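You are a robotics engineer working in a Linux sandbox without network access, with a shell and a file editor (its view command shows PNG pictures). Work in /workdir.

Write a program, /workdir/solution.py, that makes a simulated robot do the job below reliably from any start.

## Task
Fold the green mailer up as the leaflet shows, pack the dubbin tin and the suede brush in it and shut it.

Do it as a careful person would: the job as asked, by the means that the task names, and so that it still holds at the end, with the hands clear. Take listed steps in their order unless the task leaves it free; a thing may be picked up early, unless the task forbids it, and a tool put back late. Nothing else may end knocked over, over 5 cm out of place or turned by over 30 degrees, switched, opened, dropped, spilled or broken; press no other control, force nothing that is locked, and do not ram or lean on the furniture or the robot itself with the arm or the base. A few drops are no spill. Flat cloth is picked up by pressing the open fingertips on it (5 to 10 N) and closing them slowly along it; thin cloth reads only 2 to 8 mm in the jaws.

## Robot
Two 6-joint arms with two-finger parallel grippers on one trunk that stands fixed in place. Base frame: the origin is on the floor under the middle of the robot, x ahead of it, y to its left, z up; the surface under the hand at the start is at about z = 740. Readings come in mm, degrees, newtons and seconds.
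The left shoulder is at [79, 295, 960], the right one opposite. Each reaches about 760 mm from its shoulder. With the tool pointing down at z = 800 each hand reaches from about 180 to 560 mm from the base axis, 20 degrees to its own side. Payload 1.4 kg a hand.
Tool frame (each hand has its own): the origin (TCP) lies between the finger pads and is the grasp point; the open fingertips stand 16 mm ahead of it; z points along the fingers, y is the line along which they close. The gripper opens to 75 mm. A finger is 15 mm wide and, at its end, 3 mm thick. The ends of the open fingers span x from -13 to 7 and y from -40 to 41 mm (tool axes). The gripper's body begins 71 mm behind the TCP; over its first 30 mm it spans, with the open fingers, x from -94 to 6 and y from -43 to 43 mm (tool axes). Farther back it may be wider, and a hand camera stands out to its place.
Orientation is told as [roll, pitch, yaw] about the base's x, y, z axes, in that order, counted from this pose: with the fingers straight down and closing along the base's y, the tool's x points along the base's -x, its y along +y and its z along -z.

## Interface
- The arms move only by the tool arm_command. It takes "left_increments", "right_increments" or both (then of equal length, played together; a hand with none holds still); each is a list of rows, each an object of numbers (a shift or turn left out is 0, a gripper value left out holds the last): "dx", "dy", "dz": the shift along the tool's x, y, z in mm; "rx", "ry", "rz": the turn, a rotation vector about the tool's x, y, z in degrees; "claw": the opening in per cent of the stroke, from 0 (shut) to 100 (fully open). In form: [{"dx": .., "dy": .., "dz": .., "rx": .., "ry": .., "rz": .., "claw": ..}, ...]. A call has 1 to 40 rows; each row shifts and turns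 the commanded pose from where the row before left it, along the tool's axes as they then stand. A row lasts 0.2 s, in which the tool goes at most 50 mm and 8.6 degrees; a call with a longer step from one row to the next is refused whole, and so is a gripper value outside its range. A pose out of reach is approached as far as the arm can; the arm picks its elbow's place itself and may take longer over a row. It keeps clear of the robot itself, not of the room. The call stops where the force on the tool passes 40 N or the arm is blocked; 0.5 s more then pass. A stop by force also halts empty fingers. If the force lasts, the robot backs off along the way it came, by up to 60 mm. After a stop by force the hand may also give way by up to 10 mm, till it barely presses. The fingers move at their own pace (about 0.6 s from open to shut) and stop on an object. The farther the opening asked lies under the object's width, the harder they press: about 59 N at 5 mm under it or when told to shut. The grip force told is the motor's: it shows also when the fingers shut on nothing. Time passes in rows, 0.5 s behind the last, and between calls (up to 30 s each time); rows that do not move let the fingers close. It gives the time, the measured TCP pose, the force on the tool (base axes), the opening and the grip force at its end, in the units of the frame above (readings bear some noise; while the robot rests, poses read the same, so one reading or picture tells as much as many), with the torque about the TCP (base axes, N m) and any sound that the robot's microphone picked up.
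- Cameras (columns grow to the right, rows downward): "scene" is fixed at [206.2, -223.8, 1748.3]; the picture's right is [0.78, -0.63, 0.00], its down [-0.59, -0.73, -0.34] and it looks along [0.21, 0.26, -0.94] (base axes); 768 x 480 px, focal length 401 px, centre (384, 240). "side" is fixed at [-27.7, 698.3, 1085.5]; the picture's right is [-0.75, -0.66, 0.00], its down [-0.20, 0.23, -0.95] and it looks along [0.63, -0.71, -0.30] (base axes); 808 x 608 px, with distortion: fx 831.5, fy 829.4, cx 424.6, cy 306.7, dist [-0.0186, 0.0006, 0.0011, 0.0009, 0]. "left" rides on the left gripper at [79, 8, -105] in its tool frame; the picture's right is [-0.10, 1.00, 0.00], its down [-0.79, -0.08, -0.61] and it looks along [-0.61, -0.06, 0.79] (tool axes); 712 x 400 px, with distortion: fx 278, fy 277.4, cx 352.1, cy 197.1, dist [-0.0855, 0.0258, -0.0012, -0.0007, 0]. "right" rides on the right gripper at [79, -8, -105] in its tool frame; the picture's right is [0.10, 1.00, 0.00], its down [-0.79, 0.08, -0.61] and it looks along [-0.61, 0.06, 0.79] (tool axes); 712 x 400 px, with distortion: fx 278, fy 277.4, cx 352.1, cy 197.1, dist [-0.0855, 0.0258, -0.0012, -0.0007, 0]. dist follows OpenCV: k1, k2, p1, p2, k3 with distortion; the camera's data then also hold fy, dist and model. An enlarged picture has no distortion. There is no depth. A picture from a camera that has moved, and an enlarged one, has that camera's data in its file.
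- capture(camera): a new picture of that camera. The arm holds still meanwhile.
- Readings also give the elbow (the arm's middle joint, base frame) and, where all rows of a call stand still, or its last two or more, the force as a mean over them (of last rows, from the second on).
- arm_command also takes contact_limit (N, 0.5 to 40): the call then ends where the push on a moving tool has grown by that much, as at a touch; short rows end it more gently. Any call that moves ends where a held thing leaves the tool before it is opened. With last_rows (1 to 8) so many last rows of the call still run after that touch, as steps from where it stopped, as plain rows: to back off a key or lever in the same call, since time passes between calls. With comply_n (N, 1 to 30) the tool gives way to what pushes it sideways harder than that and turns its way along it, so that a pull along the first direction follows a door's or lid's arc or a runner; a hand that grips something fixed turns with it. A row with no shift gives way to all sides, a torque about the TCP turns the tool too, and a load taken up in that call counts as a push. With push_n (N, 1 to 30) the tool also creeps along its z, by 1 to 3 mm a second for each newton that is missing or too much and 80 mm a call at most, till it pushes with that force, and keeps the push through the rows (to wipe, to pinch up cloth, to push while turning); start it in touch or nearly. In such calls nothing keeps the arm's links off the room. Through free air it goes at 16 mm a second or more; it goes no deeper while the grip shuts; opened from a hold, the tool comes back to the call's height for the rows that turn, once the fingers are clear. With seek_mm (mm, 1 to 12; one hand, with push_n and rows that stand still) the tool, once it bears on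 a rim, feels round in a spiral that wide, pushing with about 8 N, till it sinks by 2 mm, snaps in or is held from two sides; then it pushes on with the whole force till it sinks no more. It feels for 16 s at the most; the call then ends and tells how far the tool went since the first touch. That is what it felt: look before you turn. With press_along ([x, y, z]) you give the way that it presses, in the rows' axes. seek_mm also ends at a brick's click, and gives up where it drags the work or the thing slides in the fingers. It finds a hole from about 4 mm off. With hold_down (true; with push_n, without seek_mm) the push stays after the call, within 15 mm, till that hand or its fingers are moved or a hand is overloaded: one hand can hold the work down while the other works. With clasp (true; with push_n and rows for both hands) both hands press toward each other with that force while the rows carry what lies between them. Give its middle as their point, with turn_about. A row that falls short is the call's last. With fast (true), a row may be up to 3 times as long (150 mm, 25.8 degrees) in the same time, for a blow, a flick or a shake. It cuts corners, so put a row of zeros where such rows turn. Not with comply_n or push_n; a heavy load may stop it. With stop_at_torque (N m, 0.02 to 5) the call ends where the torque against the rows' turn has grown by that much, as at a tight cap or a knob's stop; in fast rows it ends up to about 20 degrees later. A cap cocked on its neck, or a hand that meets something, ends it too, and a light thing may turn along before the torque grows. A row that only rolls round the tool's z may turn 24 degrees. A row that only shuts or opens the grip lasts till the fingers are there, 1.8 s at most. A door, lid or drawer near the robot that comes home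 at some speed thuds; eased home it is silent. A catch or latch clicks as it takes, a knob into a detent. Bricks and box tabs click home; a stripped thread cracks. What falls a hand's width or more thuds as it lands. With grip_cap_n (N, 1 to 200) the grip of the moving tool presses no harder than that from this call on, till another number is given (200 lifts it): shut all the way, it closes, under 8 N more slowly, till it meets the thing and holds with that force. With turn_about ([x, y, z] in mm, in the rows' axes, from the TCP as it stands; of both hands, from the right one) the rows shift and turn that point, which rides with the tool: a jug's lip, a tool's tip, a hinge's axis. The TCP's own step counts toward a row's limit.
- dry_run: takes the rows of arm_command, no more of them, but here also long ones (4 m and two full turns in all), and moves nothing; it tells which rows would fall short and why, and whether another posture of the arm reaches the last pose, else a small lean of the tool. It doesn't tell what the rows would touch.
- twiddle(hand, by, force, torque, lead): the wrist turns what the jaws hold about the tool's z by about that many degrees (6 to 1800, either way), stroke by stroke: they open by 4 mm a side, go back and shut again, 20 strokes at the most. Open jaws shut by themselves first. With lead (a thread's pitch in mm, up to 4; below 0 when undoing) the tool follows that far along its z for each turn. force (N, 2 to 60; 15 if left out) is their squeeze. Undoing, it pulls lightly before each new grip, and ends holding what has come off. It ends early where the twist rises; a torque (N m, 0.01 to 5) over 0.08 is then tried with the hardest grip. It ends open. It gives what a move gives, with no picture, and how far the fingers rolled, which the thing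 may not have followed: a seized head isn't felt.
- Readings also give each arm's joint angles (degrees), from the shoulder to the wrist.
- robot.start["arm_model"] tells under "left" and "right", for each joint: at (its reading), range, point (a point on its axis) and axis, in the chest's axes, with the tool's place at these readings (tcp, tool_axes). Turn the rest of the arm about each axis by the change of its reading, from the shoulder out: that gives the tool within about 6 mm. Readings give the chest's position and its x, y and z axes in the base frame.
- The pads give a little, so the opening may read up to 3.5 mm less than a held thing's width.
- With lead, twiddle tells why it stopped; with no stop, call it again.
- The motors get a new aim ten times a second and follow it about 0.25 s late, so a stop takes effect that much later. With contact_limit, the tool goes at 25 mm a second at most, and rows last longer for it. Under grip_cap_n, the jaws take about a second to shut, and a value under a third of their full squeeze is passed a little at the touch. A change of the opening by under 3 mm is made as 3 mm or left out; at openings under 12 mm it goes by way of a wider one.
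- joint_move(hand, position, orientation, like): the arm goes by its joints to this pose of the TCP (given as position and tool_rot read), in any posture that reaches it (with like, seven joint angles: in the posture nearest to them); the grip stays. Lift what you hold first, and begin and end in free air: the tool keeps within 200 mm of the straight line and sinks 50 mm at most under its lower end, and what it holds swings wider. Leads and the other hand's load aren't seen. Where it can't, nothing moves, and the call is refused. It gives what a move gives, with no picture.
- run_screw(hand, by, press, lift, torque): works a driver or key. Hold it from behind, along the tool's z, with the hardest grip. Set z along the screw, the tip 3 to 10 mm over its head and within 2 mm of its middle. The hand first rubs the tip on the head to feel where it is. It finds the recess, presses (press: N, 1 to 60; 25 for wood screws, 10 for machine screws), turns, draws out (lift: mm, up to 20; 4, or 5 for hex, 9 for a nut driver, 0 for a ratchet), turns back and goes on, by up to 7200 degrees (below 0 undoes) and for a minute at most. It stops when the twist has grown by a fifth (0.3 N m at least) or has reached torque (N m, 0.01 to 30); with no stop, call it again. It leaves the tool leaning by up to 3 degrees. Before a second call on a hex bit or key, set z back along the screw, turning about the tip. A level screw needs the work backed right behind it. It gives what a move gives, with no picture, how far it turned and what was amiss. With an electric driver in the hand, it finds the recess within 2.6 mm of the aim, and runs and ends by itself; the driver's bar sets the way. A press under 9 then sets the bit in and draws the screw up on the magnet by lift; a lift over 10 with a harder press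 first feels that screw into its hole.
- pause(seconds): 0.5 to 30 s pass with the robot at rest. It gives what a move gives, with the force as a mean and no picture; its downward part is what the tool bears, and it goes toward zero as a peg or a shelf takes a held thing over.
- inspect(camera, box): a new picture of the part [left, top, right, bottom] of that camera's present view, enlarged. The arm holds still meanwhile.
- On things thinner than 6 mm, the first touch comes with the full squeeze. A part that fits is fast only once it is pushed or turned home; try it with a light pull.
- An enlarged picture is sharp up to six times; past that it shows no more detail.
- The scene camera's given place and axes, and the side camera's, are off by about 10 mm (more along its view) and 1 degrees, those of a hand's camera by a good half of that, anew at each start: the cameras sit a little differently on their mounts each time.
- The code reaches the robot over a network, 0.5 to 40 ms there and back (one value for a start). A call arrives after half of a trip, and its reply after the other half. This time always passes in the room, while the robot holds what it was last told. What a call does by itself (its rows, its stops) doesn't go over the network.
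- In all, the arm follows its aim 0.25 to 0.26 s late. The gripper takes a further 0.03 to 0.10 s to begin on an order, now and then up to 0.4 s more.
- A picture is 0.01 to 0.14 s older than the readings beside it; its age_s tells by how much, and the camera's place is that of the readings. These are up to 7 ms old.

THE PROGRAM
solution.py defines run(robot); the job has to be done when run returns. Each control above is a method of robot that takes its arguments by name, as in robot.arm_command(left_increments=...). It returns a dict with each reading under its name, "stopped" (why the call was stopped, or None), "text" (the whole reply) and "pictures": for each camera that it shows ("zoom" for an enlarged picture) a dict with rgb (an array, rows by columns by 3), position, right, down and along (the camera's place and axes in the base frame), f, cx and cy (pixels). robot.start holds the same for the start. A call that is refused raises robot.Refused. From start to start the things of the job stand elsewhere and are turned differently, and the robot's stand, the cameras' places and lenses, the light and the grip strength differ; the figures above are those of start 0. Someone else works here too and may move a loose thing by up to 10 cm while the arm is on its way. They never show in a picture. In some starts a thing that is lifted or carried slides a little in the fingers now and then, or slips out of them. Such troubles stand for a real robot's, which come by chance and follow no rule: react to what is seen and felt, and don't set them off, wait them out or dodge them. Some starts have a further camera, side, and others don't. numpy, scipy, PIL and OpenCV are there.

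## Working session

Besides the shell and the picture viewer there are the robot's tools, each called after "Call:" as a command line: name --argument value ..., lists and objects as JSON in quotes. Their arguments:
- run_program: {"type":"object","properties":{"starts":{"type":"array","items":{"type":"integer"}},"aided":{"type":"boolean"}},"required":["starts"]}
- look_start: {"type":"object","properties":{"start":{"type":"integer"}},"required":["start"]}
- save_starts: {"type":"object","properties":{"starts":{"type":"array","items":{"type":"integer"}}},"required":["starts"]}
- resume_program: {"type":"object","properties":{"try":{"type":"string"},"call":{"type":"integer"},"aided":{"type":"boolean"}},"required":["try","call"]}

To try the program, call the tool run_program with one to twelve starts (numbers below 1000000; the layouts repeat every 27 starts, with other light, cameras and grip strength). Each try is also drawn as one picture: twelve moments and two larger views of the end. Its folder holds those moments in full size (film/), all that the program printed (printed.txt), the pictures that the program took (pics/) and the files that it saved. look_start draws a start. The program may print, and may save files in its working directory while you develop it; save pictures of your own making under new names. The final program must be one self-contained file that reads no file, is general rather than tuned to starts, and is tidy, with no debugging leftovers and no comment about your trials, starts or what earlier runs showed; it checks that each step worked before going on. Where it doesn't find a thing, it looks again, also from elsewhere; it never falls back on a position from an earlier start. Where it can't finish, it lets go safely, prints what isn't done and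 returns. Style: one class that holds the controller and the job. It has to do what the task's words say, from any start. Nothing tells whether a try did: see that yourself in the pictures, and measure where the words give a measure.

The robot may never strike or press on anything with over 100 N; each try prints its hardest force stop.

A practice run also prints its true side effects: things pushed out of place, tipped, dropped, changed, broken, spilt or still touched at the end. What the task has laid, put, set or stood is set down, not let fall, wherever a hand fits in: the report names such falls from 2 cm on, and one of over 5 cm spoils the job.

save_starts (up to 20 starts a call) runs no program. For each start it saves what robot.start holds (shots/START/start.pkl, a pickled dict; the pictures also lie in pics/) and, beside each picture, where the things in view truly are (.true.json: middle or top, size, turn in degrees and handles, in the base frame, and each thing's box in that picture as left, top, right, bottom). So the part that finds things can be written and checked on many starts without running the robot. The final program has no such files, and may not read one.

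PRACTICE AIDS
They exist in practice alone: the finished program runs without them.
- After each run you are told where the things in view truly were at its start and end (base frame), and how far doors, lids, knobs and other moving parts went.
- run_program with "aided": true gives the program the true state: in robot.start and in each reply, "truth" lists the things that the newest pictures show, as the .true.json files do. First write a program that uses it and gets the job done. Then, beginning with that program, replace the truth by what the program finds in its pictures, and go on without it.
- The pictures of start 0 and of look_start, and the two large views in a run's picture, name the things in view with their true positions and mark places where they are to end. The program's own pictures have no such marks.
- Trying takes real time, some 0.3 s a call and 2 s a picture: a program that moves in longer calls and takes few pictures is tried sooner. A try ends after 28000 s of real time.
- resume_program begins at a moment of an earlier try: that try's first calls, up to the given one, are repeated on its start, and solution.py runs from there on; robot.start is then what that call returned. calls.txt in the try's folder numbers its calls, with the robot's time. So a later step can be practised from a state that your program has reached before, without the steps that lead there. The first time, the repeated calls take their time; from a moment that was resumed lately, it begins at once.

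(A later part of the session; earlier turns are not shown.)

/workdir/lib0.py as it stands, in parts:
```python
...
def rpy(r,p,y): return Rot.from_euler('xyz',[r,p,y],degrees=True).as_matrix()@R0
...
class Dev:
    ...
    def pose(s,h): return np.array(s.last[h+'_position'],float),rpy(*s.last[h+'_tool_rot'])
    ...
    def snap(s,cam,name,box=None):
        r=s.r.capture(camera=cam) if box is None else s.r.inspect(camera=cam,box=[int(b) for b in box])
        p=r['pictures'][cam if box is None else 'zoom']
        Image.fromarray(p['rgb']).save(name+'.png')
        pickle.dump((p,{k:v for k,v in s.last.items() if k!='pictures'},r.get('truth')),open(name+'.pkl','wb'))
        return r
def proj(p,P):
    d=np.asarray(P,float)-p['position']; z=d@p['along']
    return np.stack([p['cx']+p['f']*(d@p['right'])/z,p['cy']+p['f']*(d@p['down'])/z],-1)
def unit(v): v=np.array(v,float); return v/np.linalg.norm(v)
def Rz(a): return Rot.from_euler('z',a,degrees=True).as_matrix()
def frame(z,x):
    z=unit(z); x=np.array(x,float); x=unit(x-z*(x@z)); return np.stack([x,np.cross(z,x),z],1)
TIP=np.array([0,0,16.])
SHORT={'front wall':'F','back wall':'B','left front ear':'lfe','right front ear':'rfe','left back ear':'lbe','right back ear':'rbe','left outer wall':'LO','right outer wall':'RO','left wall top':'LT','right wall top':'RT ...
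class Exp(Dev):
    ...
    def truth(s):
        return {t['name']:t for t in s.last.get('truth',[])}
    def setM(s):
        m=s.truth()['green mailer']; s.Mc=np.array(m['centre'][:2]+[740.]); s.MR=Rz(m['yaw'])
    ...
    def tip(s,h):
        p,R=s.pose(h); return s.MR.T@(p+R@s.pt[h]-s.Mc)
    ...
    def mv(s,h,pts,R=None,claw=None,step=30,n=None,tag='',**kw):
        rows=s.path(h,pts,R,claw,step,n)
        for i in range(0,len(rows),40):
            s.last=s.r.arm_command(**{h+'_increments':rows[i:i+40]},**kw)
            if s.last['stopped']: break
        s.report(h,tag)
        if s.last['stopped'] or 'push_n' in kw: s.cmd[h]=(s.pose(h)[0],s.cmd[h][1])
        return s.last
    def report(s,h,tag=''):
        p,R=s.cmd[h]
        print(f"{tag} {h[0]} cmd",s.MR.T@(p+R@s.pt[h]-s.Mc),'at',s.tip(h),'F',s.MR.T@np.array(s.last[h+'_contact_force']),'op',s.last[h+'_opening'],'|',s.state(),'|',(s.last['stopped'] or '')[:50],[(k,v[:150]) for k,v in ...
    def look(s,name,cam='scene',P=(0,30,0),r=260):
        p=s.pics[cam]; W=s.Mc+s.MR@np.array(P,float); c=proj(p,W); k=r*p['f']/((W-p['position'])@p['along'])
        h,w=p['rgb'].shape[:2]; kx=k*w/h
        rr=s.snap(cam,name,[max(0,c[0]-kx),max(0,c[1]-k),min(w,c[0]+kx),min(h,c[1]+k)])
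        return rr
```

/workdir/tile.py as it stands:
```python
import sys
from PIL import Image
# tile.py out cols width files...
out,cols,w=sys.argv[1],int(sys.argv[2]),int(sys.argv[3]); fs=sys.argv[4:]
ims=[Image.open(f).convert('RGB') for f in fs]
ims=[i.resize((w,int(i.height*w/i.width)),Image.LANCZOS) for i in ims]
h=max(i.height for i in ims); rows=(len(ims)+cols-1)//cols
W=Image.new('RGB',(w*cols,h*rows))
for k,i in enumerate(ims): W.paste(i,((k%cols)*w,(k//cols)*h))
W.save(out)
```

```bash
cd /workdir; cat >> lib0.py <<'E'
def arc(c,r,a0,a1,n,y=0,sx=1,z0=0):
    return [[sx*(c+r*np.cos(np.radians(a))),y,z0+r*np.sin(np.radians(a))] for a in np.linspace(a0,a1,n)]
def touch(d,h,x,y,R=None,claw=None,z0=40):
    d.mv(h,[[x,y,z0],[x,y,12]],R,claw=claw)
    d.mv(h,[x,y,-15],step=3,contact_limit=4)
    return d.tip(h)[2]
def press(d,h,f=10):
    d.mv(h,d.tip(h),n=2,push_n=f,hold_down=True,press_along=[float(v) for v in d.cmd[h][1].T@[0,0,-1.]])
def ang(d,k):
    n=[a for a,b in SHORT.items() if b==k][0]
    return d.truth().get('green mailer '+n,{'now':np.nan})['now']
E
cat > e2.py <<'E'
def run(robot):
    d=Exp(robot); d.pics=robot.start['pictures']; d.setM()
    touch(d,'left',-30,0,frame([0.5,0,-1],[0,-1,0]),0,60); press(d,'left')
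    d.pt['right']=np.array([0,-37.5,16])
    k=0
    for tilt,dz in [(0.2,-0.5),(0.5,-0.5),(0.1,-1.5),(0.9,0)]:
        print('tilt',tilt,dz)
        RR=frame([-tilt,0,-1],[0,-1,0])
        z=touch(d,'right',200,0,RR,100)+dz
        d.snap('right','b')
        d.mv('right',[178,0,z],n=5)
        d.mv('right',[[178,0,z+4],[177,0,z+10],[175,0,z+18],[171,0,z+26],[165,0,z+34],[158,0,z+42],[150,0,z+48]])
        d.snap('right',f'a{k}');k+=1
        d.mv('right',[205,0,45])
        if ang(d,'RO')+ang(d,'RT')+ang(d,'RI')>10: break
    d.snap('right',f'a{k}');k+=1
    RR=frame([-1,0,-1],[0,-1,0])
    d.pt['right']=TIP
    d.mv('right',[[230,0,60]],RR,claw=0)
    z=touch(d,'right',215,0,RR,0)+2
    d.mv('right',[[185,0,z],[170,0,z+4],[155,0,z+14],[135,0,z+25]],step=8)
    d.snap('right',f'a{k}');k+=1
    for x in [110,95,80,65,50]:
        d.mv('right',[x,0,35],step=8)
        d.snap('right',f'b')
        d.mv('right',[160,0,35])
    d.snap('right',f'a{k}');k+=1
    for i in range(3):
        d.last=robot.pause(seconds=5); d.report('right')
    print('\n'*3000)
E
cat lib0.py e2.py > solution.py; cat > show.sh <<'E'
R=$(ls -d runs/* | tail -1); echo $R; grep -v '^$' $R/printed.txt | sed 's/stopped in row.*asked;*/TOUCH/; s/ \[\]$//; s/\.0\b//g' | cut -c1-${1:-200}
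ls $R/a*.png >/dev/null 2>&1 && python3 tile.py v/a.png ${2:-2} ${3:-600} $(ls $R/a*.png | sort -V)
E
```

```text
(no output)
```

Call:
run_program --starts '[9]' --aided true

```text
start 9: the program ran to its end; ended at 66 s after 42 calls; force stops 0; side effects: care box is still touched; picture: runs/008_start9/film.png
truly, at the start (base frame, mm): green mailer middle [351.0, 6.0, 741.0], turned -82.0 degrees; dubbin tin middle [469.0, 288.0, 750.0], turned 106.0 degrees; green mailer inside top [355.0, 6.0, 743.0], turned -82.0 degrees; suede brush middle [564.0, -205.0, 752.0], turned 164.0 degrees; boot stud middle [458.0, -600.0, 870.0], turned -90.0 degrees; worn stud middle [502.0, -600.0, 866.0], turned -90.0 degrees; green mailer left wall top middle [331.0, 145.0, 741.0], turned to 0.0 degrees (shut 90.0, open 0.0); green mailer left inner wall middle [327.0, 172.0, 741.0], turned to 0.0 degrees (shut 90.0, open 0.0); green mailer left outer wall middle [335.0, 118.0, 741.0], turned to -0.0 degrees (shut 90.0, open 0.0); green mailer left back ear middle [412.0, 124.0, 741.0], turned to 0.0 degrees (shut 90.0, open 0.0); scrap tray middle [410.0, -465.0, 752.0], turned -90.0 degrees; green mailer left front ear middle [260.0, 102.0, 741.0], turned to -0.0 degrees (shut 90.0, open 0.0); green mailer left lid wing middle [492.0, 121.0, 741.0], turned to 0.0 degrees (shut 90.0, open 0.0); green mailer back wall middle [429.0, 17.0, 741.0], turned to -0.0 degrees (shut 90.0, open 0.0); green mailer front wall middle [274.0, -5.0, 741.0], turned to 0.0 degrees (shut 90.0, open 0.0); green mailer lid middle [504.0, 28.0, 741.0], turned to -0.0 degrees (shut 90.0, open 0.0)
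truly, at the end (base frame, mm): green mailer middle [348.0, 21.0, 741.0], turned -79.0 degrees; dubbin tin middle [469.0, 288.0, 750.0], turned 106.0 degrees; green mailer inside top [352.0, 22.0, 743.0], turned -79.0 degrees; suede brush middle [564.0, -205.0, 752.0], turned 164.0 degrees; green mailer right wall top middle [370.0, -89.0, 788.0], turned to 15.8 degrees (shut 90.0, open 0.0); green mailer right inner wall middle [370.0, -93.0, 815.0], turned to 4.4 degrees (shut 90.0, open 0.0); green mailer front wall middle [272.0, 6.0, 742.0], turned to 0.0 degrees (shut 90.0, open 0.0); green mailer back wall middle [425.0, 36.0, 741.0], turned to 0.0 degrees (shut 90.0, open 0.0); green mailer right outer wall middle [367.0, -77.0, 763.0], turned to 61.7 degrees (shut 90.0, open 0.0); green mailer left outer wall middle [327.0, 132.0, 742.0], turned to 0.0 degrees (shut 90.0, open 0.0); green mailer right front ear middle [294.0, -99.0, 742.0], turned to 0.0 degrees (shut 90.0, open 0.0); green mailer right back ear middle [444.0, -70.0, 742.0], turned to 0.0 degrees (shut 90.0, open 0.0); green mailer left front ear middle [252.0, 113.0, 742.0], turned to 0.0 degrees (shut 90.0, open 0.0); green mailer left back ear middle [403.0, 142.0, 742.0], turned to 0.0 degrees (shut 90.0, open 0.0); green mailer left wall top middle [322.0, 160.0, 742.0], turned to -0.0 degrees (shut 90.0, open 0.0); green mailer left inner wall middle [316.0, 186.0, 742.0], turned to -0.0 degrees (shut 90.0, open 0.0)
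truly, parts that move: green mailer left wall top turns from 90 (shut) to 0 (open) degrees: 0 at the start, 0 to 0 on the way, -0 at the end; green mailer left inner wall turns from 90 (shut) to 0 (open) degrees: 0 at the start, 0 to 0 on the way, -0 at the end; green mailer left outer wall turns from 90 (shut) to 0 (open) degrees: -0 at the start, -0 to -0 on the way, 0 at the end; green mailer left back ear turns from 90 (shut) to 0 (open) degrees: 0 at the start, 0 to 0 on the way, 0 at the end; green mailer left front ear turns from 90 (shut) to 0 (open) degrees: -0 at the start, -0 to -0 on the way, 0 at the end; green mailer left lid wing turns from 90 (shut) to 0 (open) degrees: 0 at the start, 0 to 0 on the way, 0 at the end; green mailer back wall turns from 90 (shut) to 0 (open) degrees: -0 at the start, -0 to -0 on the way, 0 at the end; green mailer front wall turns from 90 (shut) to 0 (open) degrees: 0 at the start, 0 to 0 on the way, 0 at the end
```

```bash
cd /workdir; sh show.sh
```

```text
runs/008_start9
 l cmd [-30.  -0.  12.] at [-34.5  -1.7  11.2] F [0.6 1.4 1.6] op 0 | M[351, 6, 741] -82 t0  | 
 l cmd [-30.  -0. -15.] at [-30.3   0.6   0.4] F [-0.9  0.1  2. ] op 0 | M[351, 4, 741] -82 t0  | stopped in row 7 (left hand): the force on the too
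 l cmd [-30.3   0.6   0.4] at [-27.7   0.1  -1.5] F [-4.5 -0.7 10.5] op 0 | M[351, 1, 741] -82 t0  | 
tilt 0.2 -0.5
 r cmd [200.   0.  12.] at [204.4  -3.5  14.3] F [0.1 0.4 0. ] op 75 | M[351, 0, 741] -82 t0  | 
 r cmd [200.   0. -15.] at [202.6  -0.8  -0.1] F [ 0.1 -1.2  1.9] op 75 | M[351, 0, 741] -82 t0  | stopped in row 7 (right hand): the force on the to
 r cmd [178.    0.   -0.6] at [192.4  -1.    0.3] F [ 7.  -2.8  1.3] op 75 | M[351, 0, 741] -82 t0  | 
 r cmd [150.   -0.   47.4] at [150.6   1.9  44.6] F [-1.  -1.2 -0.5] op 75 | M[351, 0, 741] -82 t0 RT=2 RI=1 | 
 r cmd [205.  -0.  45.] at [204.1  -0.4  43.2] F [-0.3  2.6 -1.4] op 75 | M[351, 0, 741] -82 t0 RT=2 RI=1 | 
tilt 0.5 -0.5
 r cmd [200.   0.  12.] at [200.   -3.2  13.7] F [0.1 0.3 0.4] op 75 | M[351, -1, 741] -82 t0 RT=2 RI=1 | 
 r cmd [200.   0. -15.] at [198.4  -0.7   1. ] F [-0.5 -1.1  0.7] op 74.9 | M[351, -1, 741] -82 t0 RT=2 RI=1 | stopped in row 7 (right hand): the force on the to
 r cmd [178.    0.    0.5] at [192.2  -0.8   0.5] F [ 7.8  1.4 11.7] op 75 | M[351, -1, 741] -82 t0 RT=2 RI=1 | 
 r cmd [150.   -0.   48.5] at [161.2   0.8  43.4] F [2.6 0.  0.6] op 75 | M[351, -1, 741] -82 t0 RO=8 RT=38 RI=17 | 
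 r cmd [205.  -0.  45.] at [205.6   2.9  44.3] F [ 0.3 -0.1 -0.1] op 75 | M[351, -1, 741] -82 t0 RT=15 RI=4 | 
 r cmd [230.  -0.  60.] at [233.4   3.9  55.3] F [-1.6 -2.2  0.9] op 0 | M[351, -1, 741] -82 t0 RT=15 RI=4 | 
 r cmd [215.   0.  12.] at [216.3  -3.   13.1] F [ 0.3 -0.6 -0.2] op 0 | M[351, -1, 741] -82 t0 RT=15 RI=4 | 
 r cmd [215.   0. -15.] at [216.   -1.4   2.2] F [2.4 2.4 1.1] op 0 | M[351, -1, 741] -82 t0 RT=15 RI=4 | stopped in row 6 (right hand): the force on the to
 r cmd [135.    0.   29.2] at [144.5   2.7  22.6] F [2.7 1.6 0.2] op 0 | M[348, 22, 741] -79 t0 RO=1 RT=35 RI=14 | 
 r cmd [110.   0.  35.] at [117.7  -0.4  28.8] F [8.9 2.2 2.5] op 0 | M[348, 22, 741] -79 t0 RO=28 RT=29 RI=7 | 
 r cmd [160.   0.  35.] at [158.9   5.4  33.2] F [-0.4 -2.8  1.1] op 0 | M[348, 22, 741] -79 t0 RO=13 RT=18 RI=6 | 
 r cmd [95. -0. 35.] at [101.1  -1.2  30. ] F [ 4.5  1.7 -0.1] op 0 | M[348, 22, 741] -79 t0 RO=47 RT=16 RI=4 | 
 r cmd [160.   0.  35.] at [158.9   4.8  33.8] F [-0.7 -2.5  1.6] op 0 | M[348, 22, 741] -79 t0 RO=20 RT=16 RI=4 | 
 r cmd [80.  0. 35.] at [83.1 -0.5 32. ] F [ 2.9  1.1 -0.3] op 0 | M[348, 22, 741] -79 t0 RO=70 RT=16 RI=4 | 
 r cmd [160.   0.  35.] at [159.2   5.7  32.6] F [-0.  -2.2  0.6] op 0 | M[348, 22, 741] -79 t0 RO=32 RT=16 RI=4 | 
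 r cmd [65.  0. 35.] at [67.  -1.6 31.3] F [ 2.5  1.9 -0.6] op 0 | M[348, 22, 741] -79 t0 RO=100 RT=16 RI=4 | 
 r cmd [160.   0.  35.] at [158.2   5.2  33.8] F [-0.5 -2.7  0.3] op 0 | M[348, 22, 741] -79 t0 RO=48 RT=16 RI=4 | 
 r cmd [50. -0. 35.] at [50.5 -1.1 32.8] F [ 1.9  2.2 -0.2] op 0 | M[348, 21, 741] -79 t0 RO=126 RT=16 RI=4 | 
 r cmd [160.   0.  35.] at [157.5   5.2  33.4] F [ 0.6 -2.1  0.9] op 0 | M[348, 21, 741] -79 t0 RO=62 RT=16 RI=4 | 
 r cmd [160.   0.  35.] at [158.4   2.3  33.9] F [-1.1 -0.9  1.5] op 0 | M[348, 21, 741] -79 t0 RO=62 RT=16 RI=4 | 
 r cmd [160.   0.  35.] at [158.3   2.4  33.9] F [-1.  -0.5  1.1] op 0 | M[348, 21, 741] -79 t0 RO=62 RT=16 RI=4 | 
 r cmd [160.   0.  35.] at [158.3   2.5  33.8] F [-0.3 -0.5  0.3] op 0 | M[348, 21, 741] -79 t0 RO=62 RT=16 RI=4 | 
```

```bash
cd /workdir
cat > e2.py <<'E'
def run(robot):
    d=Exp(robot); d.setM()
    print(list(robot.start['pictures']))
    d.mv('left',d.tip('left')+[0,0,20]); 
    touch(d,'left',-60,0,frame([0.5,0,-1],[0,-1,0]),0,30); press(d,'left',20)
    d.pics={c:robot.capture(camera=c)['pictures'][c] for c in ['scene','side']}
    d.snap('right','b')
    RR=frame([-.6,0,-1],[0,-1,0])
    d.mv('right',[130,0,30],RR)
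    for amax,hold in [(150,0),(150,25),(170,0),(185,0),(185,25)]:
        pts=arc(88,38,50,amax,12,z0=5)
        d.mv('right',pts,step=8)
        if amax==185 and not hold: d.snap('right','a0')
        if hold: d.last=robot.pause(seconds=hold); d.report('right')
        d.mv('right',pts[::-1],step=8)
    d.snap('right','a1')
    d.look('a2','side',(60,0,30),120)
    # reverse bend
    d.mv('right',[[170,0,60],[170,0,150],[20,0,150],[20,0,70]],frame([0,0,-1],[0,-1,0]))
    print(d.last['text'][-600:])
    r=robot.joint_move(hand='right',position=[400,-250,900],orientation=[0,0,0])
    print(r['text'])
    print('\n'*3000)
E
cat lib0.py e2.py > solution.py
```

```text
(no output)
```

Call:
resume_program --try "008_start9" --call 39 --aided true

```text
start 9: the program ran to its end; ended at 147 s after 25 calls; force stops 2, the hardest at 44 N; side effects: none; picture: runs/009_start9/film.png
truly, at the start (base frame, mm): green mailer middle [351.0, 6.0, 741.0], turned -82.0 degrees; dubbin tin middle [469.0, 288.0, 750.0], turned 106.0 degrees; green mailer inside top [355.0, 6.0, 743.0], turned -82.0 degrees; suede brush middle [564.0, -205.0, 752.0], turned 164.0 degrees; boot stud middle [458.0, -600.0, 870.0], turned -90.0 degrees; worn stud middle [502.0, -600.0, 866.0], turned -90.0 degrees; green mailer left wall top middle [331.0, 145.0, 741.0], turned to 0.0 degrees (shut 90.0, open 0.0); green mailer left inner wall middle [327.0, 172.0, 741.0], turned to 0.0 degrees (shut 90.0, open 0.0); green mailer left outer wall middle [335.0, 118.0, 741.0], turned to -0.0 degrees (shut 90.0, open 0.0); green mailer left back ear middle [412.0, 124.0, 741.0], turned to 0.0 degrees (shut 90.0, open 0.0); scrap tray middle [410.0, -465.0, 752.0], turned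 -90.0 degrees; green mailer left front ear middle [260.0, 102.0, 741.0], turned to -0.0 degrees (shut 90.0, open 0.0); green mailer left lid wing middle [492.0, 121.0, 741.0], turned to 0.0 degrees (shut 90.0, open 0.0); green mailer back wall middle [429.0, 17.0, 741.0], turned to -0.0 degrees (shut 90.0, open 0.0); green mailer front wall middle [274.0, -5.0, 741.0], turned to 0.0 degrees (shut 90.0, open 0.0); green mailer lid middle [504.0, 28.0, 741.0], turned to -0.0 degrees (shut 90.0, open 0.0)
truly, at the end (base frame, mm): green mailer middle [345.0, 48.0, 742.0], turned -81.0 degrees; dubbin tin middle [469.0, 288.0, 750.0], turned 106.0 degrees; green mailer inside top [349.0, 49.0, 743.0], turned -81.0 degrees; suede brush middle [564.0, -205.0, 752.0], turned 164.0 degrees; green mailer front wall middle [268.0, 36.0, 742.0], turned to 0.0 degrees (shut 90.0, open 0.0); green mailer left outer wall middle [328.0, 160.0, 742.0], turned to 0.2 degrees (shut 90.0, open 0.0); green mailer back wall middle [422.0, 60.0, 742.0], turned to -0.0 degrees (shut 90.0, open 0.0); green mailer left front ear middle [253.0, 143.0, 742.0], turned to 0.2 degrees (shut 90.0, open 0.0); green mailer left wall top middle [323.0, 188.0, 742.0], turned to 0.0 degrees (shut 90.0, open 0.0); green mailer left back ear middle [404.0, 167.0, 742.0], turned to 0.2 degrees (shut 90.0, open 0.0); green mailer right outer wall middle [360.0, -48.0, 764.0], turned to 67.1 degrees (shut 90.0, open 0.0); green mailer left inner wall middle [319.0, 215.0, 742.0], turned to -0.0 degrees (shut 90.0, open 0.0); green mailer right wall top middle [362.0, -58.0, 790.0], turned to 11.0 degrees (shut 90.0, open 0.0); green mailer right inner wall middle [363.0, -63.0, 817.0], turned to 1.6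 degrees (shut 90.0, open 0.0); green mailer right front ear middle [286.0, -70.0, 742.0], turned to 0.3 degrees (shut 90.0, open 0.0); green mailer right back ear middle [438.0, -47.0, 742.0], turned to 0.3 degrees (shut 90.0, open 0.0)
truly, parts that move: green mailer left wall top turns from 90 (shut) to 0 (open) degrees: 0 at the start, 0 to 0 on the way, 0 at the end; green mailer left inner wall turns from 90 (shut) to 0 (open) degrees: 0 at the start, 0 to 0 on the way, -0 at the end; green mailer left outer wall turns from 90 (shut) to 0 (open) degrees: -0 at the start, -0 to 0.3 on the way, 0.2 at the end; green mailer left back ear turns from 90 (shut) to 0 (open) degrees: 0 at the start, 0 to 0.2 on the way, 0.2 at the end; green mailer left front ear turns from 90 (shut) to 0 (open) degrees: -0 at the start, -0 to 0.2 on the way, 0.2 at the end; green mailer left lid wing turns from 90 (shut) to 0 (open) degrees: 0 at the start, 0 to 0 on the way, 0 at the end; green mailer back wall turns from 90 (shut) to 0 (open) degrees: -0 at the start, -0 to -0 on the way, -0 at the end; green mailer front wall turns from 90 (shut) to 0 (open) degrees: 0 at the start, 0 to 0 on the way, 0 at the end
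```

```bash
cd /workdir; sh show.sh 250 3 500
```

```text
runs/009_start9
['right']
 l cmd [-10.9   1.2  18.6] at [-11.5   2.5  11.5] F [-0.8 -0.1 -0.5] op 0 | M[348, 21, 741] -79 t0 RO=62 RT=16 RI=4 | 
 l cmd [-60.   0.  12.] at [-64.5  -3.2   8.9] F [0.2 0.7 0.9] op 0 | M[348, 21, 741] -79 t0 RO=62 RT=16 RI=4 | 
 l cmd [-60.   0. -15.] at [-62.7  -2.7   0.4] F [ 0.9  3.1 -0.8] op 0 | M[348, 21, 741] -79 t0 RO=62 RT=16 RI=4 | stopped in row 5 (left hand): the force on the too
 l cmd [-62.7  -2.7   0.4] at [-59.3  -3.3  -2.4] F [-7.5 -0.5 19.8] op 0 | M[349, 17, 741] -79 t0 RO=61 RT=16 RI=4 | 
 r cmd [130.   0.  30.] at [127.7  -6.   31.4] F [-0.8 -0.3 -1.8] op 0 | M[349, 16, 741] -79 t0 RO=61 RT=16 RI=4 | 
 r cmd [55.1  0.  24. ] at [58.5 -7.2 29.4] F [ 5.1 -0.7  8.8] op 0 | M[349, 16, 741] -79 t0 RO=141 RT=16 RI=4 | 
 r cmd [112.4  -0.   34.1] at [113.6  -1.5  35.7] F [ 0.1 -1.5  0.8] op 0 | M[349, 16, 741] -79 t0 RO=72 RT=16 RI=4 | 
 r cmd [55.1  0.  24. ] at [58.6 -7.4 29.3] F [ 5.  -1.1  7.9] op 0 | M[349, 16, 741] -79 t0 RO=141 RT=16 RI=4 | 
 r cmd [55.1  0.  24. ] at [58.5 -7.4 29.1] F [ 6.4 -0.5  9.8] op 0 | M[349, 16, 741] -79 t0 RO=141 RT=16 RI=4 | 
 r cmd [112.4  -0.   34.1] at [113.7  -1.1  35.4] F [ 0.5 -0.4  1.3] op 0 | M[349, 16, 741] -79 t0 RO=84 RT=16 RI=4 | 
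 r cmd [50.6 -0.  11.6] at [56.8 -9.3 26. ] F [17.3  0.5 29.6] op 0 | M[349, 16, 741] -79 t0 RO=143 RT=16 RI=4 | 
 r cmd [112.4  -0.   34.1] at [113.2  -1.6  36.2] F [-0.6 -0.8  1.6] op 0 | M[349, 16, 741] -79 t0 RO=85 RT=16 RI=4 | 
 r cmd [50.1 -0.   1.7] at [57.8 -8.3 28.3] F [ 7.3  2.5 13. ] op 0.2 | M[349, 16, 741] -79 t0 RO=142 RT=16 RI=4 | stopped in row 23 (right hand): the force on the t
 r cmd [112.4  -0.   34.1] at [ 45.2 -10.2  26.9] F [1.  1.7 3.4] op 0.2 | M[344, 36, 741] -80 t0 RO=139 RT=16 RI=4 | stopped in row 5 (right hand): the force on the to
 r cmd [50.1 -0.   1.7] at [53.  -6.6  2.5] F [ 3.3 -0.3  8.2] op 0 | M[342, 57, 742] -83 t0 RO=85 RT=16 RI=4 | 
 r cmd [50.1 -0.   1.7] at [52.8 -6.6  2.6] F [ 3.6 -0.5  7.7] op 0 | M[342, 57, 742] -83 t0 RO=85 RT=16 RI=4 | 
 r cmd [112.4  -0.   34.1] at [116.1  -0.3  27.6] F [-0.1  0.   0.8] op 0 | M[342, 58, 742] -83 t0 RO=85 RT=16 RI=4 | 
 r cmd [20.  0. 70.] at [30.6 -2.8 69.9] F [-0.3 -0.6  0.6] op 0 | M[342, 58, 742] -83 t0 RO=82 RT=16 RI=4 | 
_grip_force: 41.3
left_joint angles: [23.1, 34.1, 0, 125.3, 4.2, 66, 38.1]
left_elbow: [214.9, 233.8, 1178.9]
right_position: [352.7, -10, 825.8]
right_tool_rot: [2.6, 5.3, 12.1]
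right_contact_force: [-0.7, 0.2, 0.6]
right_wrist_torque: [0.01, 0.02, 0.01]
right_opening: 0
right_grip_force: 0
right_joint angles: [39.9, 49.8, 0, 70, 63.7, 85.2, 27.8]
right_elbow: [229.9, -158, 1130.1]
right joints allow a turn about the tool's z of: [90, -150]
chest position: [0.1, 0.1, 960.1]
chest axes: [[1, 0, 0], [0, 1, 0], [0, 0, 1]]
stops so far: 2, the hardest at 44 N
t: 147.3
left_position: [333.6, 82.3, 754.2]
left_tool_rot: [-28.8, 1.2, 11.2]
left_contact_force: [-1.1, 0.2, 0.2]
left_wrist_torque: [-0.01, -0.03, 0]
left_opening: 0
left_grip_force: 41.6
left_joint angles: [23.1, 34.1, 0, 125.3, 4.2, 65.9, 38.1]
left_elbow: [214.9, 233.8, 1178.9]
right_position: [402.2, -246.9, 898.6]
right_tool_rot: [0.2, 0, -1.1]
right_contact_force: [2.6, 0, 0.5]
right_wrist_torque: [0.06, 0.02, -0.07]
right_opening: 0
right_grip_force: 0
right_joint angles: [7.6, 27.9, 0, 88.4, 63.7, 89.8, 8.7]
right_elbow: [202.1, -281, 1192.9]
chest position: [0.1, 0.1, 960.1]
chest axes: [[1, -0.0001, 0], [0.0001, 1, 0], [0, 0, 1]]
stops so far: 2, the hardest at 44 N
```

```bash
cd /workdir
cat > lay.py <<'E'
import pickle,json,numpy as np,cv2
from lib0 import *
tiles=[]
for s in range(27):
    d=pickle.load(open(f'shots/{s}/start.pkl','rb')); p=d['pictures']['scene']
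    S=0.25
    X,Y=np.meshgrid(np.arange(950,100,-1/S),np.arange(600,-600,-1/S),indexing='ij')
    uv=proj(p,np.stack([X,Y,X*0+740],-1)).astype(np.float32)
    im=cv2.remap(cv2.GaussianBlur(p['rgb'],(0,0),.8),uv[...,0],uv[...,1],cv2.INTER_LINEAR)
    for x in range(200,900,100): cv2.line(im,(0,int((950-x)*S)),(300,int((950-x)*S)),(255,255,255) if x!=400 else (255,0,0),1) if x in(300,400,700) else None
    for y in (-400,0,400): cv2.line(im,(int((600-y)*S),0),(int((600-y)*S),300),(255,255,255),1)
    cv2.putText(im,str(s),(2,14),0,.5,(255,255,0),2)
    tiles.append(im)
tiles+= [tiles[0]*0]*3
cv2.imwrite('v/a.png',np.vstack([np.hstack(tiles[i*5:i*5+5]) for i in range(6)])[...,::-1])
E
python3 lay.py; MUJOCO_GL=osmesa python3 -c "import mujoco; mujoco.Renderer(mujoco.MjModel.from_xml_string('<mujoco/>'))" 2>&1 | tail -1;  MUJOCO_GL=egl python3 -c "import mujoco; mujoco.Renderer(mujoco.MjModel.from_xml_string('<mujoco/>'))" 2>&1 | tail -1
```

```text
AttributeError: 'NoneType' object has no attribute 'glGetError'
AttributeError: 'NoneType' object has no attribute 'eglQueryString'
```

View /workdir/v/a.png

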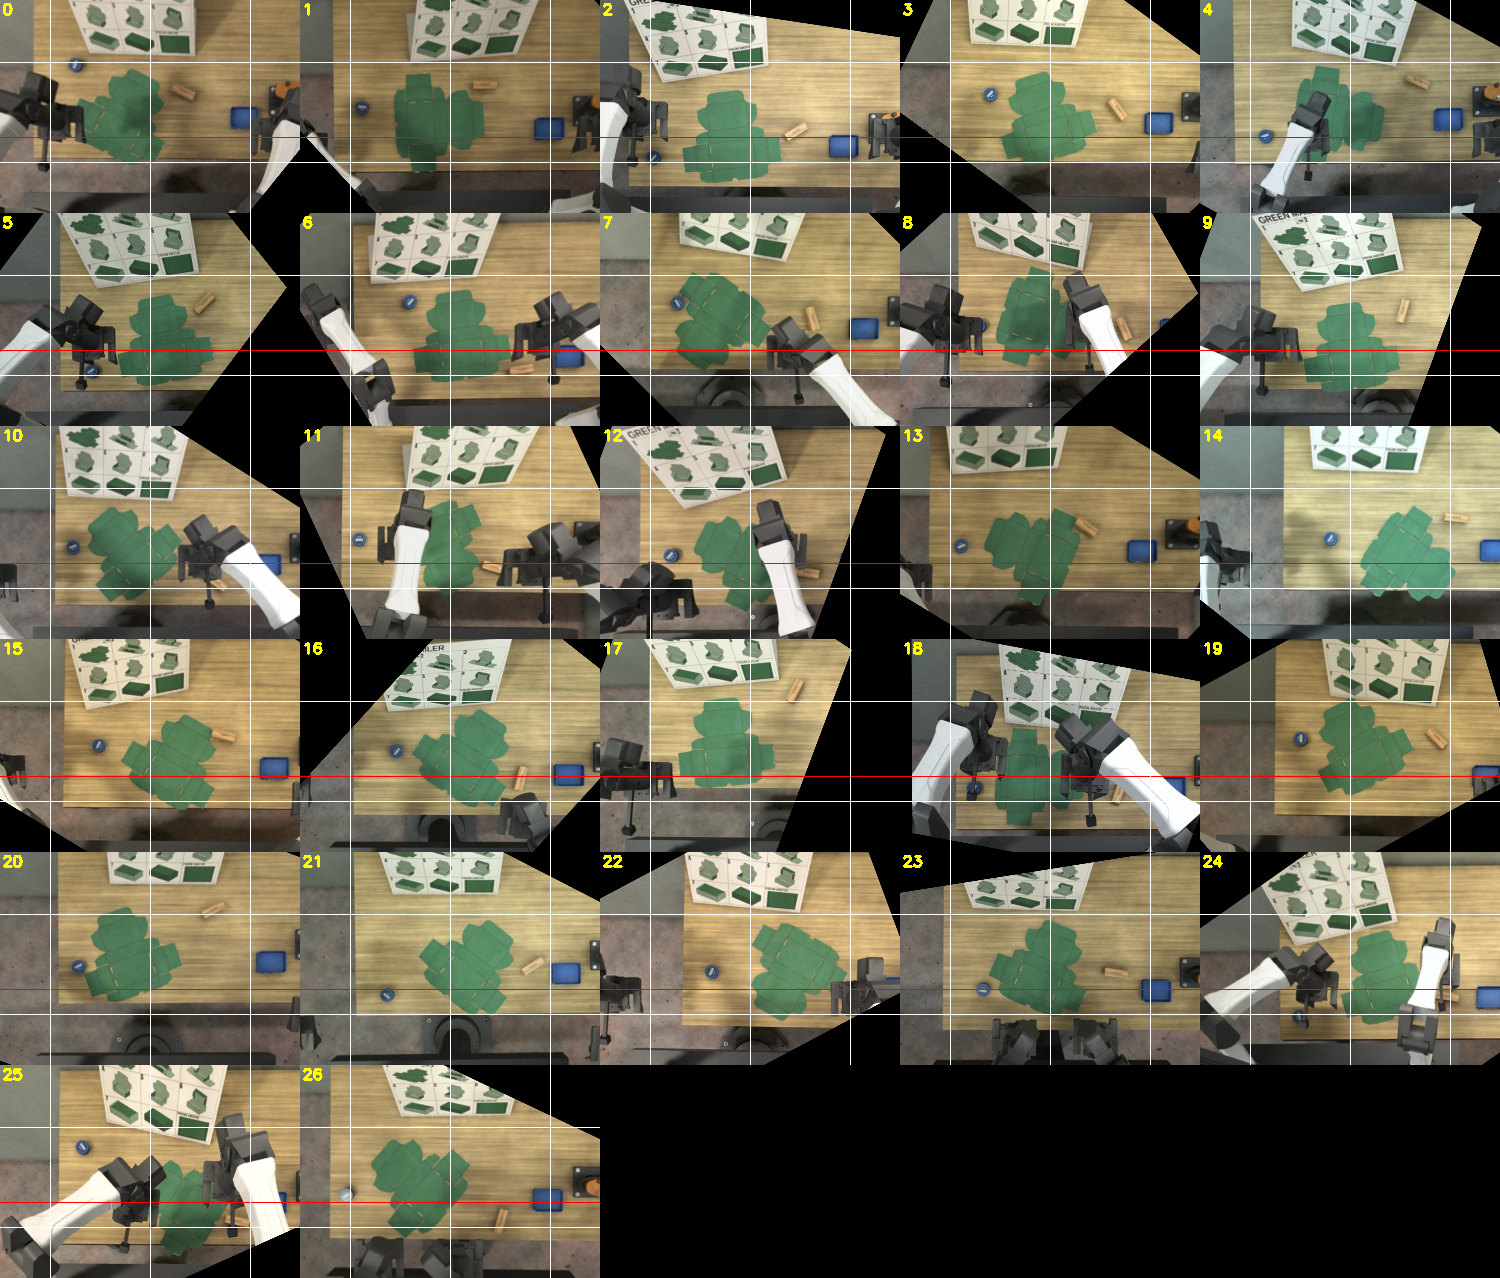

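```bash
cd /workdir
cat > geo1.py <<'E'
import cv2,numpy as np
np.set_printoptions(precision=1,suppress=True,linewidth=200)
K=[(-84.8,102.6,439,616),(84.8,102.6,1023,628),(-76.8,206.1,472,256),(76.8,206.1,1003,270),(-137.3,53.5,253,778),(137.3,53.5,1199,798),(-137.3,-53.5,247,1158),(137.3,-53.5,1192,1175)]
K=np.array(K,float)
H,_=cv2.findHomography(K[:,2:],K[:,:2])
im=cv2.imread('v/rect.png').astype(int)
m=((im[...,1]-im[...,2])>14)&(im[...,1]>im[...,0])
cs,_=cv2.findContours(cv2.morphologyEx(m.astype(np.uint8),cv2.MORPH_OPEN,np.ones((3,3))),cv2.RETR_CCOMP,cv2.CHAIN_APPROX_NONE)
for c in cs:
    if cv2.contourArea(c)<500: continue
    q=cv2.perspectiveTransform(cv2.approxPolyDP(c,2.0,True).astype(float),H)[:,0]
    print(' '.join(f'({x:.1f},{y:.1f})' for x,y in q))
print(cv2.perspectiveTransform(np.array([[[63,838],[62,893],[60,1033],[59,1088],[1386,866],[1385,921],[1383,1058],[1381,1114]]],float),H)[0].ravel())
E
python3 geo1.py
```

```text
(-59.3,246.8) (-65.9,242.3) (-70.9,234.3) (-72.5,224.8) (-72.4,207.2) (-73.3,206.3) (-76.8,206.2) (-77.9,205.0) (-78.1,199.5) (-81.2,197.7) (-115.1,185.9) (-116.8,184.4) (-116.4,147.9) (-108.2,132.3) (-97.2,116.5) (-88.7,109.2) (-83.4,106.5) (-78.5,105.7) (-77.6,103.4) (-84.2,102.7) (-86.8,99.8) (-109.0,98.4) (-131.5,85.6) (-133.8,83.3) (-133.6,60.9) (-130.0,57.3) (-86.2,57.1) (-85.3,56.5) (-85.3,54.8) (-88.7,53.3) (-93.6,54.9) (-136.3,54.9) (-137.5,54.3) (-137.4,51.4) (-138.2,50.5) (-189.6,47.5) (-189.7,39.5) (-192.0,37.1) (-190.8,35.5) (-190.8,21.5) (-192.5,20.3) (-189.8,17.8) (-189.6,-16.7) (-191.6,-18.5) (-190.4,-20.1) (-190.7,-34.7) (-191.8,-35.3) (-189.4,-37.8) (-189.2,-46.3) (-138.1,-49.4) (-137.0,-50.5) (-136.9,-53.1) (-135.4,-53.6) (-93.7,-53.7) (-89.1,-52.5) (-85.7,-53.0) (-84.8,-55.0) (-85.9,-56.2) (-129.4,-56.1) (-133.0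,-59.8) (-133.1,-82.6) (-108.4,-97.0) (-85.9,-98.4) (-84.1,-100.6) (-11.7,-100.6) (-10.8,-100.0) (-9.8,-95.4) (-5.5,-91.1) (-2.3,-90.2) (5.2,-91.2) (9.3,-95.4) (10.6,-99.7) (11.8,-100.8) (84.4,-100.5) (86.1,-98.5) (108.5,-97.3) (133.0,-83.1) (133.2,-60.1) (129.4,-56.2) (86.8,-56.3) (84.7,-55.5) (84.4,-54.4) (85.3,-53.5) (89.1,-52.9) (95.2,-54.2) (136.1,-54.1) (137.8,-50.0) (189.5,-46.8) (190.0,-38.2) (192.3,-36.1) (191.1,-34.4) (191.2,-20.6) (192.3,-19.1) (189.9,-16.3) (190.0,16.0) (190.3,17.5) (192.6,19.6) (191.4,21.0) (191.5,35.1) (192.7,36.9) (190.6,38.6) (190.4,47.0) (188.1,47.8) (161.3,49.5) (139.4,50.2) (137.6,50.8) (137.2,54.2) (135.2,54.8) (93.4,54.8) (87.8,53.5) (84.9,54.9) (86.3,56.9) (129.6,56.7) (133.9,61.7) (133.8,83.9) (109.0,98.4) (86.5,99.6) (83.8,102.7) (77.3,103.4) (78.2,105.5) (84.3,106.8) (89.8,109.8) (96.7,116.0) (105.0,126.9) (116.7,148.6) (116.6,185.1) (78.0,199.2) (77.0,205.8) (72.3,206.8) (72.3,228.3) (70.7,235.2) (66.5,242.0) (58.5,247.3) (49.4,248.8) (-52.3,248.4)
(79.4,-16.3) (83.5,-16.8) (83.8,-36.9) (82.7,-38.9) (78.9,-38.4) (78.6,-22.0)
(-82.7,-15.9) (-78.9,-16.6) (-78.8,-38.1) (-79.9,-38.9) (-83.1,-38.7) (-84.0,-37.3) (-83.8,-17.0)
(79.9,39.5) (83.7,38.7) (83.8,17.7) (82.9,16.8) (79.7,16.8) (78.8,19.1) (79.0,38.3)
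(-82.9,39.7) (-80.1,39.7) (-78.9,38.9) (-78.8,18.3) (-79.6,16.8) (-83.1,16.7) (-83.9,17.6) (-84.1,37.9)
[-191.7   36.3 -191.6   20.6 -191.3  -19.3 -191.2  -35.   192.4   36.   192.3   20.1  192.3  -19.4  192.   -35.5]
```

```bash
cd /workdir; cat > model.py <<'E'
"""offline kinematics, geometry and viewer"""
import numpy as np, pickle, cv2
from scipy.spatial import ConvexHull
from lib0 import *
def mir(p): return [(-x,y) for x,y in p][::-1]
def flip(p): return [(x,-y) for x,y in p][::-1]
EAR=[(84.8,56.5),(129.6,56.5),(133.4,60.5),(133.4,83.4),(108.7,97.7),(84.8,99)]
WING=[(76.8,105.3),(84,106.6),(89,109.5),(97,116.2),(106,128.5),(116.6,148.3),(116.6,185.1),(76.8,199.5)]
def rect(x0,x1,y0,y1): return [(x0,y0),(x1,y0),(x1,y1),(x0,y1)]
TK=[(72.3,206.1),(72.3,228),(70.7,235),(66.2,242),(59,247),(51,248.5)]
P={'base':(None,None,None,rect(-88.2,88.2,-53.5,53.5)),
 'F':('base',(0,-53.5),(-1,0),rect(-84.8,84.8,-101,-53.5)),
 'B':('base',(0,53.5),(1,0),rect(-84.8,84.8,53.5,102.6)),
 'lid':('B',(0,102.6),(1,0),rect(-76.8,76.8,102.6,206.1)),
 'tuck':('lid',(0,206.1),(1,0),TK+mir(TK))}
for s,l,m in((1,'r',lambda p:p),(-1,'l',mir)):
    L=l.upper(); ax=(0,-s)
    P[l+'fe']=('F',(s*84.8,0),ax,m(flip(EAR))); P[l+'be']=('B',(s*84.8,0),ax,m(EAR))
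    P[L+'O']=('base',(s*88.2,0),ax,m(rect(88.2,137.3,-54,54)))
    P[L+'T']=(L+'O',(s*137.3,0),ax,m(rect(137.3,144,-50.2,50.2)))
    P[L+'I']=(L+'T',(s*144,0),ax,m([(144,-49.7),(189.8,-47),(189.8,47),(144,49.7)]))
    P[l+'w']=('lid',(s*76.8,0),ax,m(WING))
def fk_panels(A):
    T={'base':(np.eye(3),np.zeros(3))}
    for k,(par,pv,ax,poly) in P.items():
        if par is None: continue
        R=Rot.from_rotvec(np.array([*ax,0.])*A.get(k,0),degrees=True).as_matrix(); c=np.array([*pv,1.5])
        Rp,tp=T[par]; T[k]=(Rp@R,Rp@(c-R@c)+tp)
    return T
def onpanel(A,k,x,y,z=1.5):
    R,t=fk_panels(A)[k]; return R@np.array([x,y,z],float)+t
def mailer_parts(A,Mc,MR):
    out={}
    for k,(R,t) in fk_panels(A).items():
        v=np.array([(x,y,z) for x,y in P[k][3] for z in(0,3)],float)
        out[k]=(v@R.T+t)@MR.T+Mc
    return out
def box(x0,x1,y0,y1,z0,z1): return np.array([(x,y,z) for x in(x0,x1) for y in(y0,y1) for z in(z0,z1)],float)
def cyl(a,b,r,n=10):
    a=np.array(a,float);b=np.array(b,float);F=frame(b-a,[.31,.52,.8]);t=np.arange(n)*2*np.pi/n
    c=r*(np.cos(t)[:,None]*F[:,0]+np.sin(t)[:,None]*F[:,1]); return np.vstack([a+c,b+c])
# finger cross-sections: z, xmin, xmax, thickness
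FS=[(16,-7,5,2.6),(-8,-29,6,7),(-34,-54,6,17),(-50,-92,6,23),(-60,-94,6,23)]
def gripper_parts(op,hand):
    o={}
    for s in(1,-1):
        for i in range(len(FS)-1):
            o[f'f{"+" if s>0 else "-"}{i}']=np.array([(x,s*(op/2+y),z) for z,x0,x1,t in FS[i:i+2] for x in(x0,x1) for y in(0,t)],float)
    o['body']=box(-94,6,-41,41,-86,-60)
    o['motor']=cyl((-44,0,-86),(-44,0,-200),30); o['plug']=box(-94,-72,-20,20,-112,-86)
    cy=8 if hand=='left' else -8
    Rc=np.array([[-.1,1,0],[-.79,-.08,-.61],[-.61,-.06,.79]])
    o['cam']=box(-13,13,-13,13,-26,0)@Rc+[79,cy,-105]
    o['stalk']=cyl((-20,0,-122),(82,cy,-116),6,4)
    return o
AM=pickle.load(open('/workdir/shots/0/start.pkl','rb'))['arm_model']
def fk(hand,q):
    m=AM[hand]; R=np.eye(3); t=np.array([0,0,960.]); Ts=[]
    for i in range(7):
        if i!=2:
            r=Rot.from_rotvec(unit(m['axis'][i])*(q[i]-m['at'][i]),degrees=True).as_matrix(); c=np.array(m['point'][i])
            t=R@(c-r@c)+t; R=R@r
        Ts.append((R,t))
    return R@m['tcp']+t,R@np.array(m['tool_axes']).T,Ts
J=[0,1,3,4,5,6]
def ik(hand,p,Rt,q0=None):
    m=AM[hand]; q=np.array(m['at'] if q0 is None else q0,float); lo,hi=np.array(m['range']).T
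    for it in range(150):
        pp,R,Ts=fk(hand,q)
        e=np.r_[p-pp,150*Rot.from_matrix(Rt@R.T).as_rotvec()]
        if np.linalg.norm(e)<.3: break
        Jm=np.zeros((6,6))
        for k,i in enumerate(J):
            a=Ts[i][0]@m['axis'][i]; c=Ts[i][0]@m['point'][i]+Ts[i][1]
            Jm[:,k]=np.r_[np.cross(a,pp-c),150*a]
        dq=np.degrees(np.linalg.solve(Jm.T@Jm+25*np.eye(6),Jm.T@e)); dq*=min(1,15/max(abs(dq).max(),1e-9))
        q[J]+=dq; q=np.clip(q,lo,hi)
    return q,np.linalg.norm(e)
def arm_parts(hand,p,R,op,q0=None):
    q,e=ik(hand,p,R,q0); m=AM[hand]; _,_,Ts=fk(hand,q)
    c=[Ts[i][0]@m['point'][i]+Ts[i][1] for i in range(7)]; a=[Ts[i][0]@m['axis'][i] for i in range(7)]
    o={k:v@R.T+p for k,v in gripper_parts(op,hand).items()}
    up=unit(np.cross(c[4]-c[3],a[3]))
    o['upper']=cyl(c[1],c[3],38); o['fore']=cyl(c[3]+up*50*np.sign(up[2]),c[4],36); o['wp']=cyl(c[4]-a[4]*38,c[4]+a[4]*38,36)
    w=c[5]-a[5]*((c[5]-c[4])@a[5]); dr=unit(c[5]-w)
    o['wy']=cyl(w+dr*25,w+dr*85,32); o['wl']=cyl(c[4]+dr*20,w+dr*45,30)
    return o,q,e
def dist(A,B,it=40):
    "distance of two convex point sets (Gilbert); 0 if they overlap"
    v=A.mean(0)-B.mean(0)
    for _ in range(it):
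        w=A[np.argmin(A@v)]-B[np.argmax(B@v)]; dv=v-w; n=dv@dv
        if n<1e-9 or v@dv<.05*np.linalg.norm(v): break
        v=v-dv*min(1,v@dv/n)
        if v@v<.01: return 0.
    u=unit(v); return max(0,(A@u).min()-(B@u).max(),np.linalg.norm(v)-1.5)
def nearest(a,b,lim=60,skip=()):
    out=[]
    for k,A in a.items():
        ra=np.linalg.norm(A-A.mean(0),axis=1).max()
        for l,B in b.items():
            if l in skip or k in skip: continue
            if np.linalg.norm(A.mean(0)-B.mean(0))-ra-np.linalg.norm(B-B.mean(0),axis=1).max()>lim: continue
            out.append((round(float(dist(A,B))),k,l))
    return sorted(o for o in out if o[0]<lim)
def render(parts,eye,at,f=900,size=(500,400),up=(0,0,1)):
    eye=np.array(eye,float); z=unit(np.array(at)-eye); x=unit(np.cross(z,up)); y=np.cross(z,x)
    W,H=size; im=np.full((H,W,3),235,np.uint8); zb=np.zeros((H,W)); U,V=np.meshgrid(np.arange(W),np.arange(H))
    for v,col in parts:
        c=(v-eye)@np.stack([x,y,z],1)
        if c[:,2].min()<20: continue
        uv=c[:,:2]/c[:,2:]*f+[W/2,H/2]; h=ConvexHull(c)
        for s,eq in zip(h.simplices,h.equations):
            if eq[3]<=0: continue
            m=np.zeros((H,W),np.uint8); cv2.fillConvexPoly(m,np.round(uv[s]*8).astype(np.int32),1,shift=3); m=m>0
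            iz=-(eq[0]*(U[m]-W/2)/f+eq[1]*(V[m]-H/2)/f+eq[2])/eq[3]; iz=np.clip(iz,1/c[s,2].max(),1/c[s,2].min())
            ok=iz>zb[m]; yy,xx=V[m][ok],U[m][ok]; zb[yy,xx]=iz[ok]
            im[yy,xx]=np.array(col)*(.55+.45*abs(eq[:3]@unit([.4,.7,.6])))
    return im
class Scene:
    def __init__(s,xc=420,yc=0,yaw=-90): s.Mc=np.array([xc,yc,740.]); s.MR=Rz(yaw); s.ims=[]
    def check(s,tag,A,show=False,**H):
        mp=mailer_parts(A,s.Mc,s.MR); arms={}; txt=tag
        for h,(p,R,op,*pt) in H.items():
            Rw=s.MR@R; arms[h],q,e=arm_parts(h,s.Mc+s.MR@np.array(p,float)-Rw@(pt[0] if pt else TIP),Rw,op)
            low=min((v[:,2].min()-740,k) for k,v in arms[h].items() if k[:2] not in('f+','f-'))
            seen=set(); nn=[]
            for d_,a,b in nearest(arms[h],mp,15):
                if (a[:2],b) not in seen: seen.add((a[:2],b)); nn.append(f'{a}/{b}:{d_}')
            txt+=f"\n  {h[0]} q={np.round(q[J]).astype(int)} {'UNREACH %.0f'%e if e>1 else ''} low={low[0]:.0f}{low[1]} "+' '.join(nn)
        if len(arms)==2: txt+=f"\n  LR {nearest(arms['left'],arms['right'])[:2]}"
        print(txt)
        if show:
            parts=[(v,(60,170,90)) for v in mp.values()]+[(v,(220,130,130) if h=='left' else (130,150,230)) for h in arms for v in arms[h].values()]
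            c=s.Mc+[0,0,70]
            im=np.hstack([render(parts,c+e,c,1500,(420,330),up) for e,up in(([-1300,0,350],(0,0,1)),([0,-1300,250],(0,0,1)),([0,0,1500],(1,0,0)))])
            cv2.putText(im,tag,(5,18),0,.6,(0,0,0),2); s.ims.append(im); cv2.imwrite('/workdir/v/m.png',np.vstack(s.ims)[...,::-1])
E
cat > t1.py <<'E'
from model import *
S=Scene(351,6,-82)
S.check('blocked',{},True,left=([0,0,3],frame([.25,0,-1],[0,-1,0]),0),right=([130,2,86],frame([-.2,0,-1],[0,-1,0]),75,np.array([0,-37.5,16])))
S.check('ok',{},False,left=([-17,0,3],frame([.4,0,-1],[0,-1,0]),0),right=([80,2,90],frame([-.2,0,-1],[0,-1,0]),75,np.array([0,-37.5,16])))
# overlay on side zoom
tl=[]
for k in (1,3):
    p,last,_=pickle.load(open(f'runs/004_start0/s{k}.pkl','rb'))
    R=rpy(*last['left_tool_rot']); o,q,e=arm_parts('left',np.array(last['left_position']),R,last['left_opening']); im=p['rgb'].copy()
    print(q,last['left_joint angles'])
    for v in o.values():
        cv2.polylines(im,[cv2.convexHull(proj(p,v).astype(np.float32)).astype(np.int32)],True,(255,255,0),1)
    tl.append(cv2.resize(im,(630,474)))
cv2.imwrite('v/m.png',np.vstack([S.ims[0],np.hstack(tl)])[...,::-1])
E
python3 t1.py
```

```text
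blocked
  l q=[ 37  43 100  27  80  45]  low=67body f+0/base:5 f-0/base:6
  r q=[28 32 94 50 79 20]  low=160body 
  LR [(12, 'wy', 'f+3'), (14, 'wy', 'f+2')]
ok
  l q=[ 32  39 110  16  74  42]  low=58body f+0/base:4 f-0/base:5
  r q=[34 36 87 52 80 26]  low=164body 
  LR [(4, 'wy', 'f+3'), (7, 'wy', 'f+2')]
[ 18.9  19.    0.  118.4  42.9  90.2 -28.6] [18.9, 19.0, 0.0, 118.4, 42.9, 90.2, -28.7]
[  7.6  17.2   0.  120.9  42.5  90.2  49. ] [7.6, 17.2, 0.0, 120.9, 42.4, 90.2, 49.0]
```

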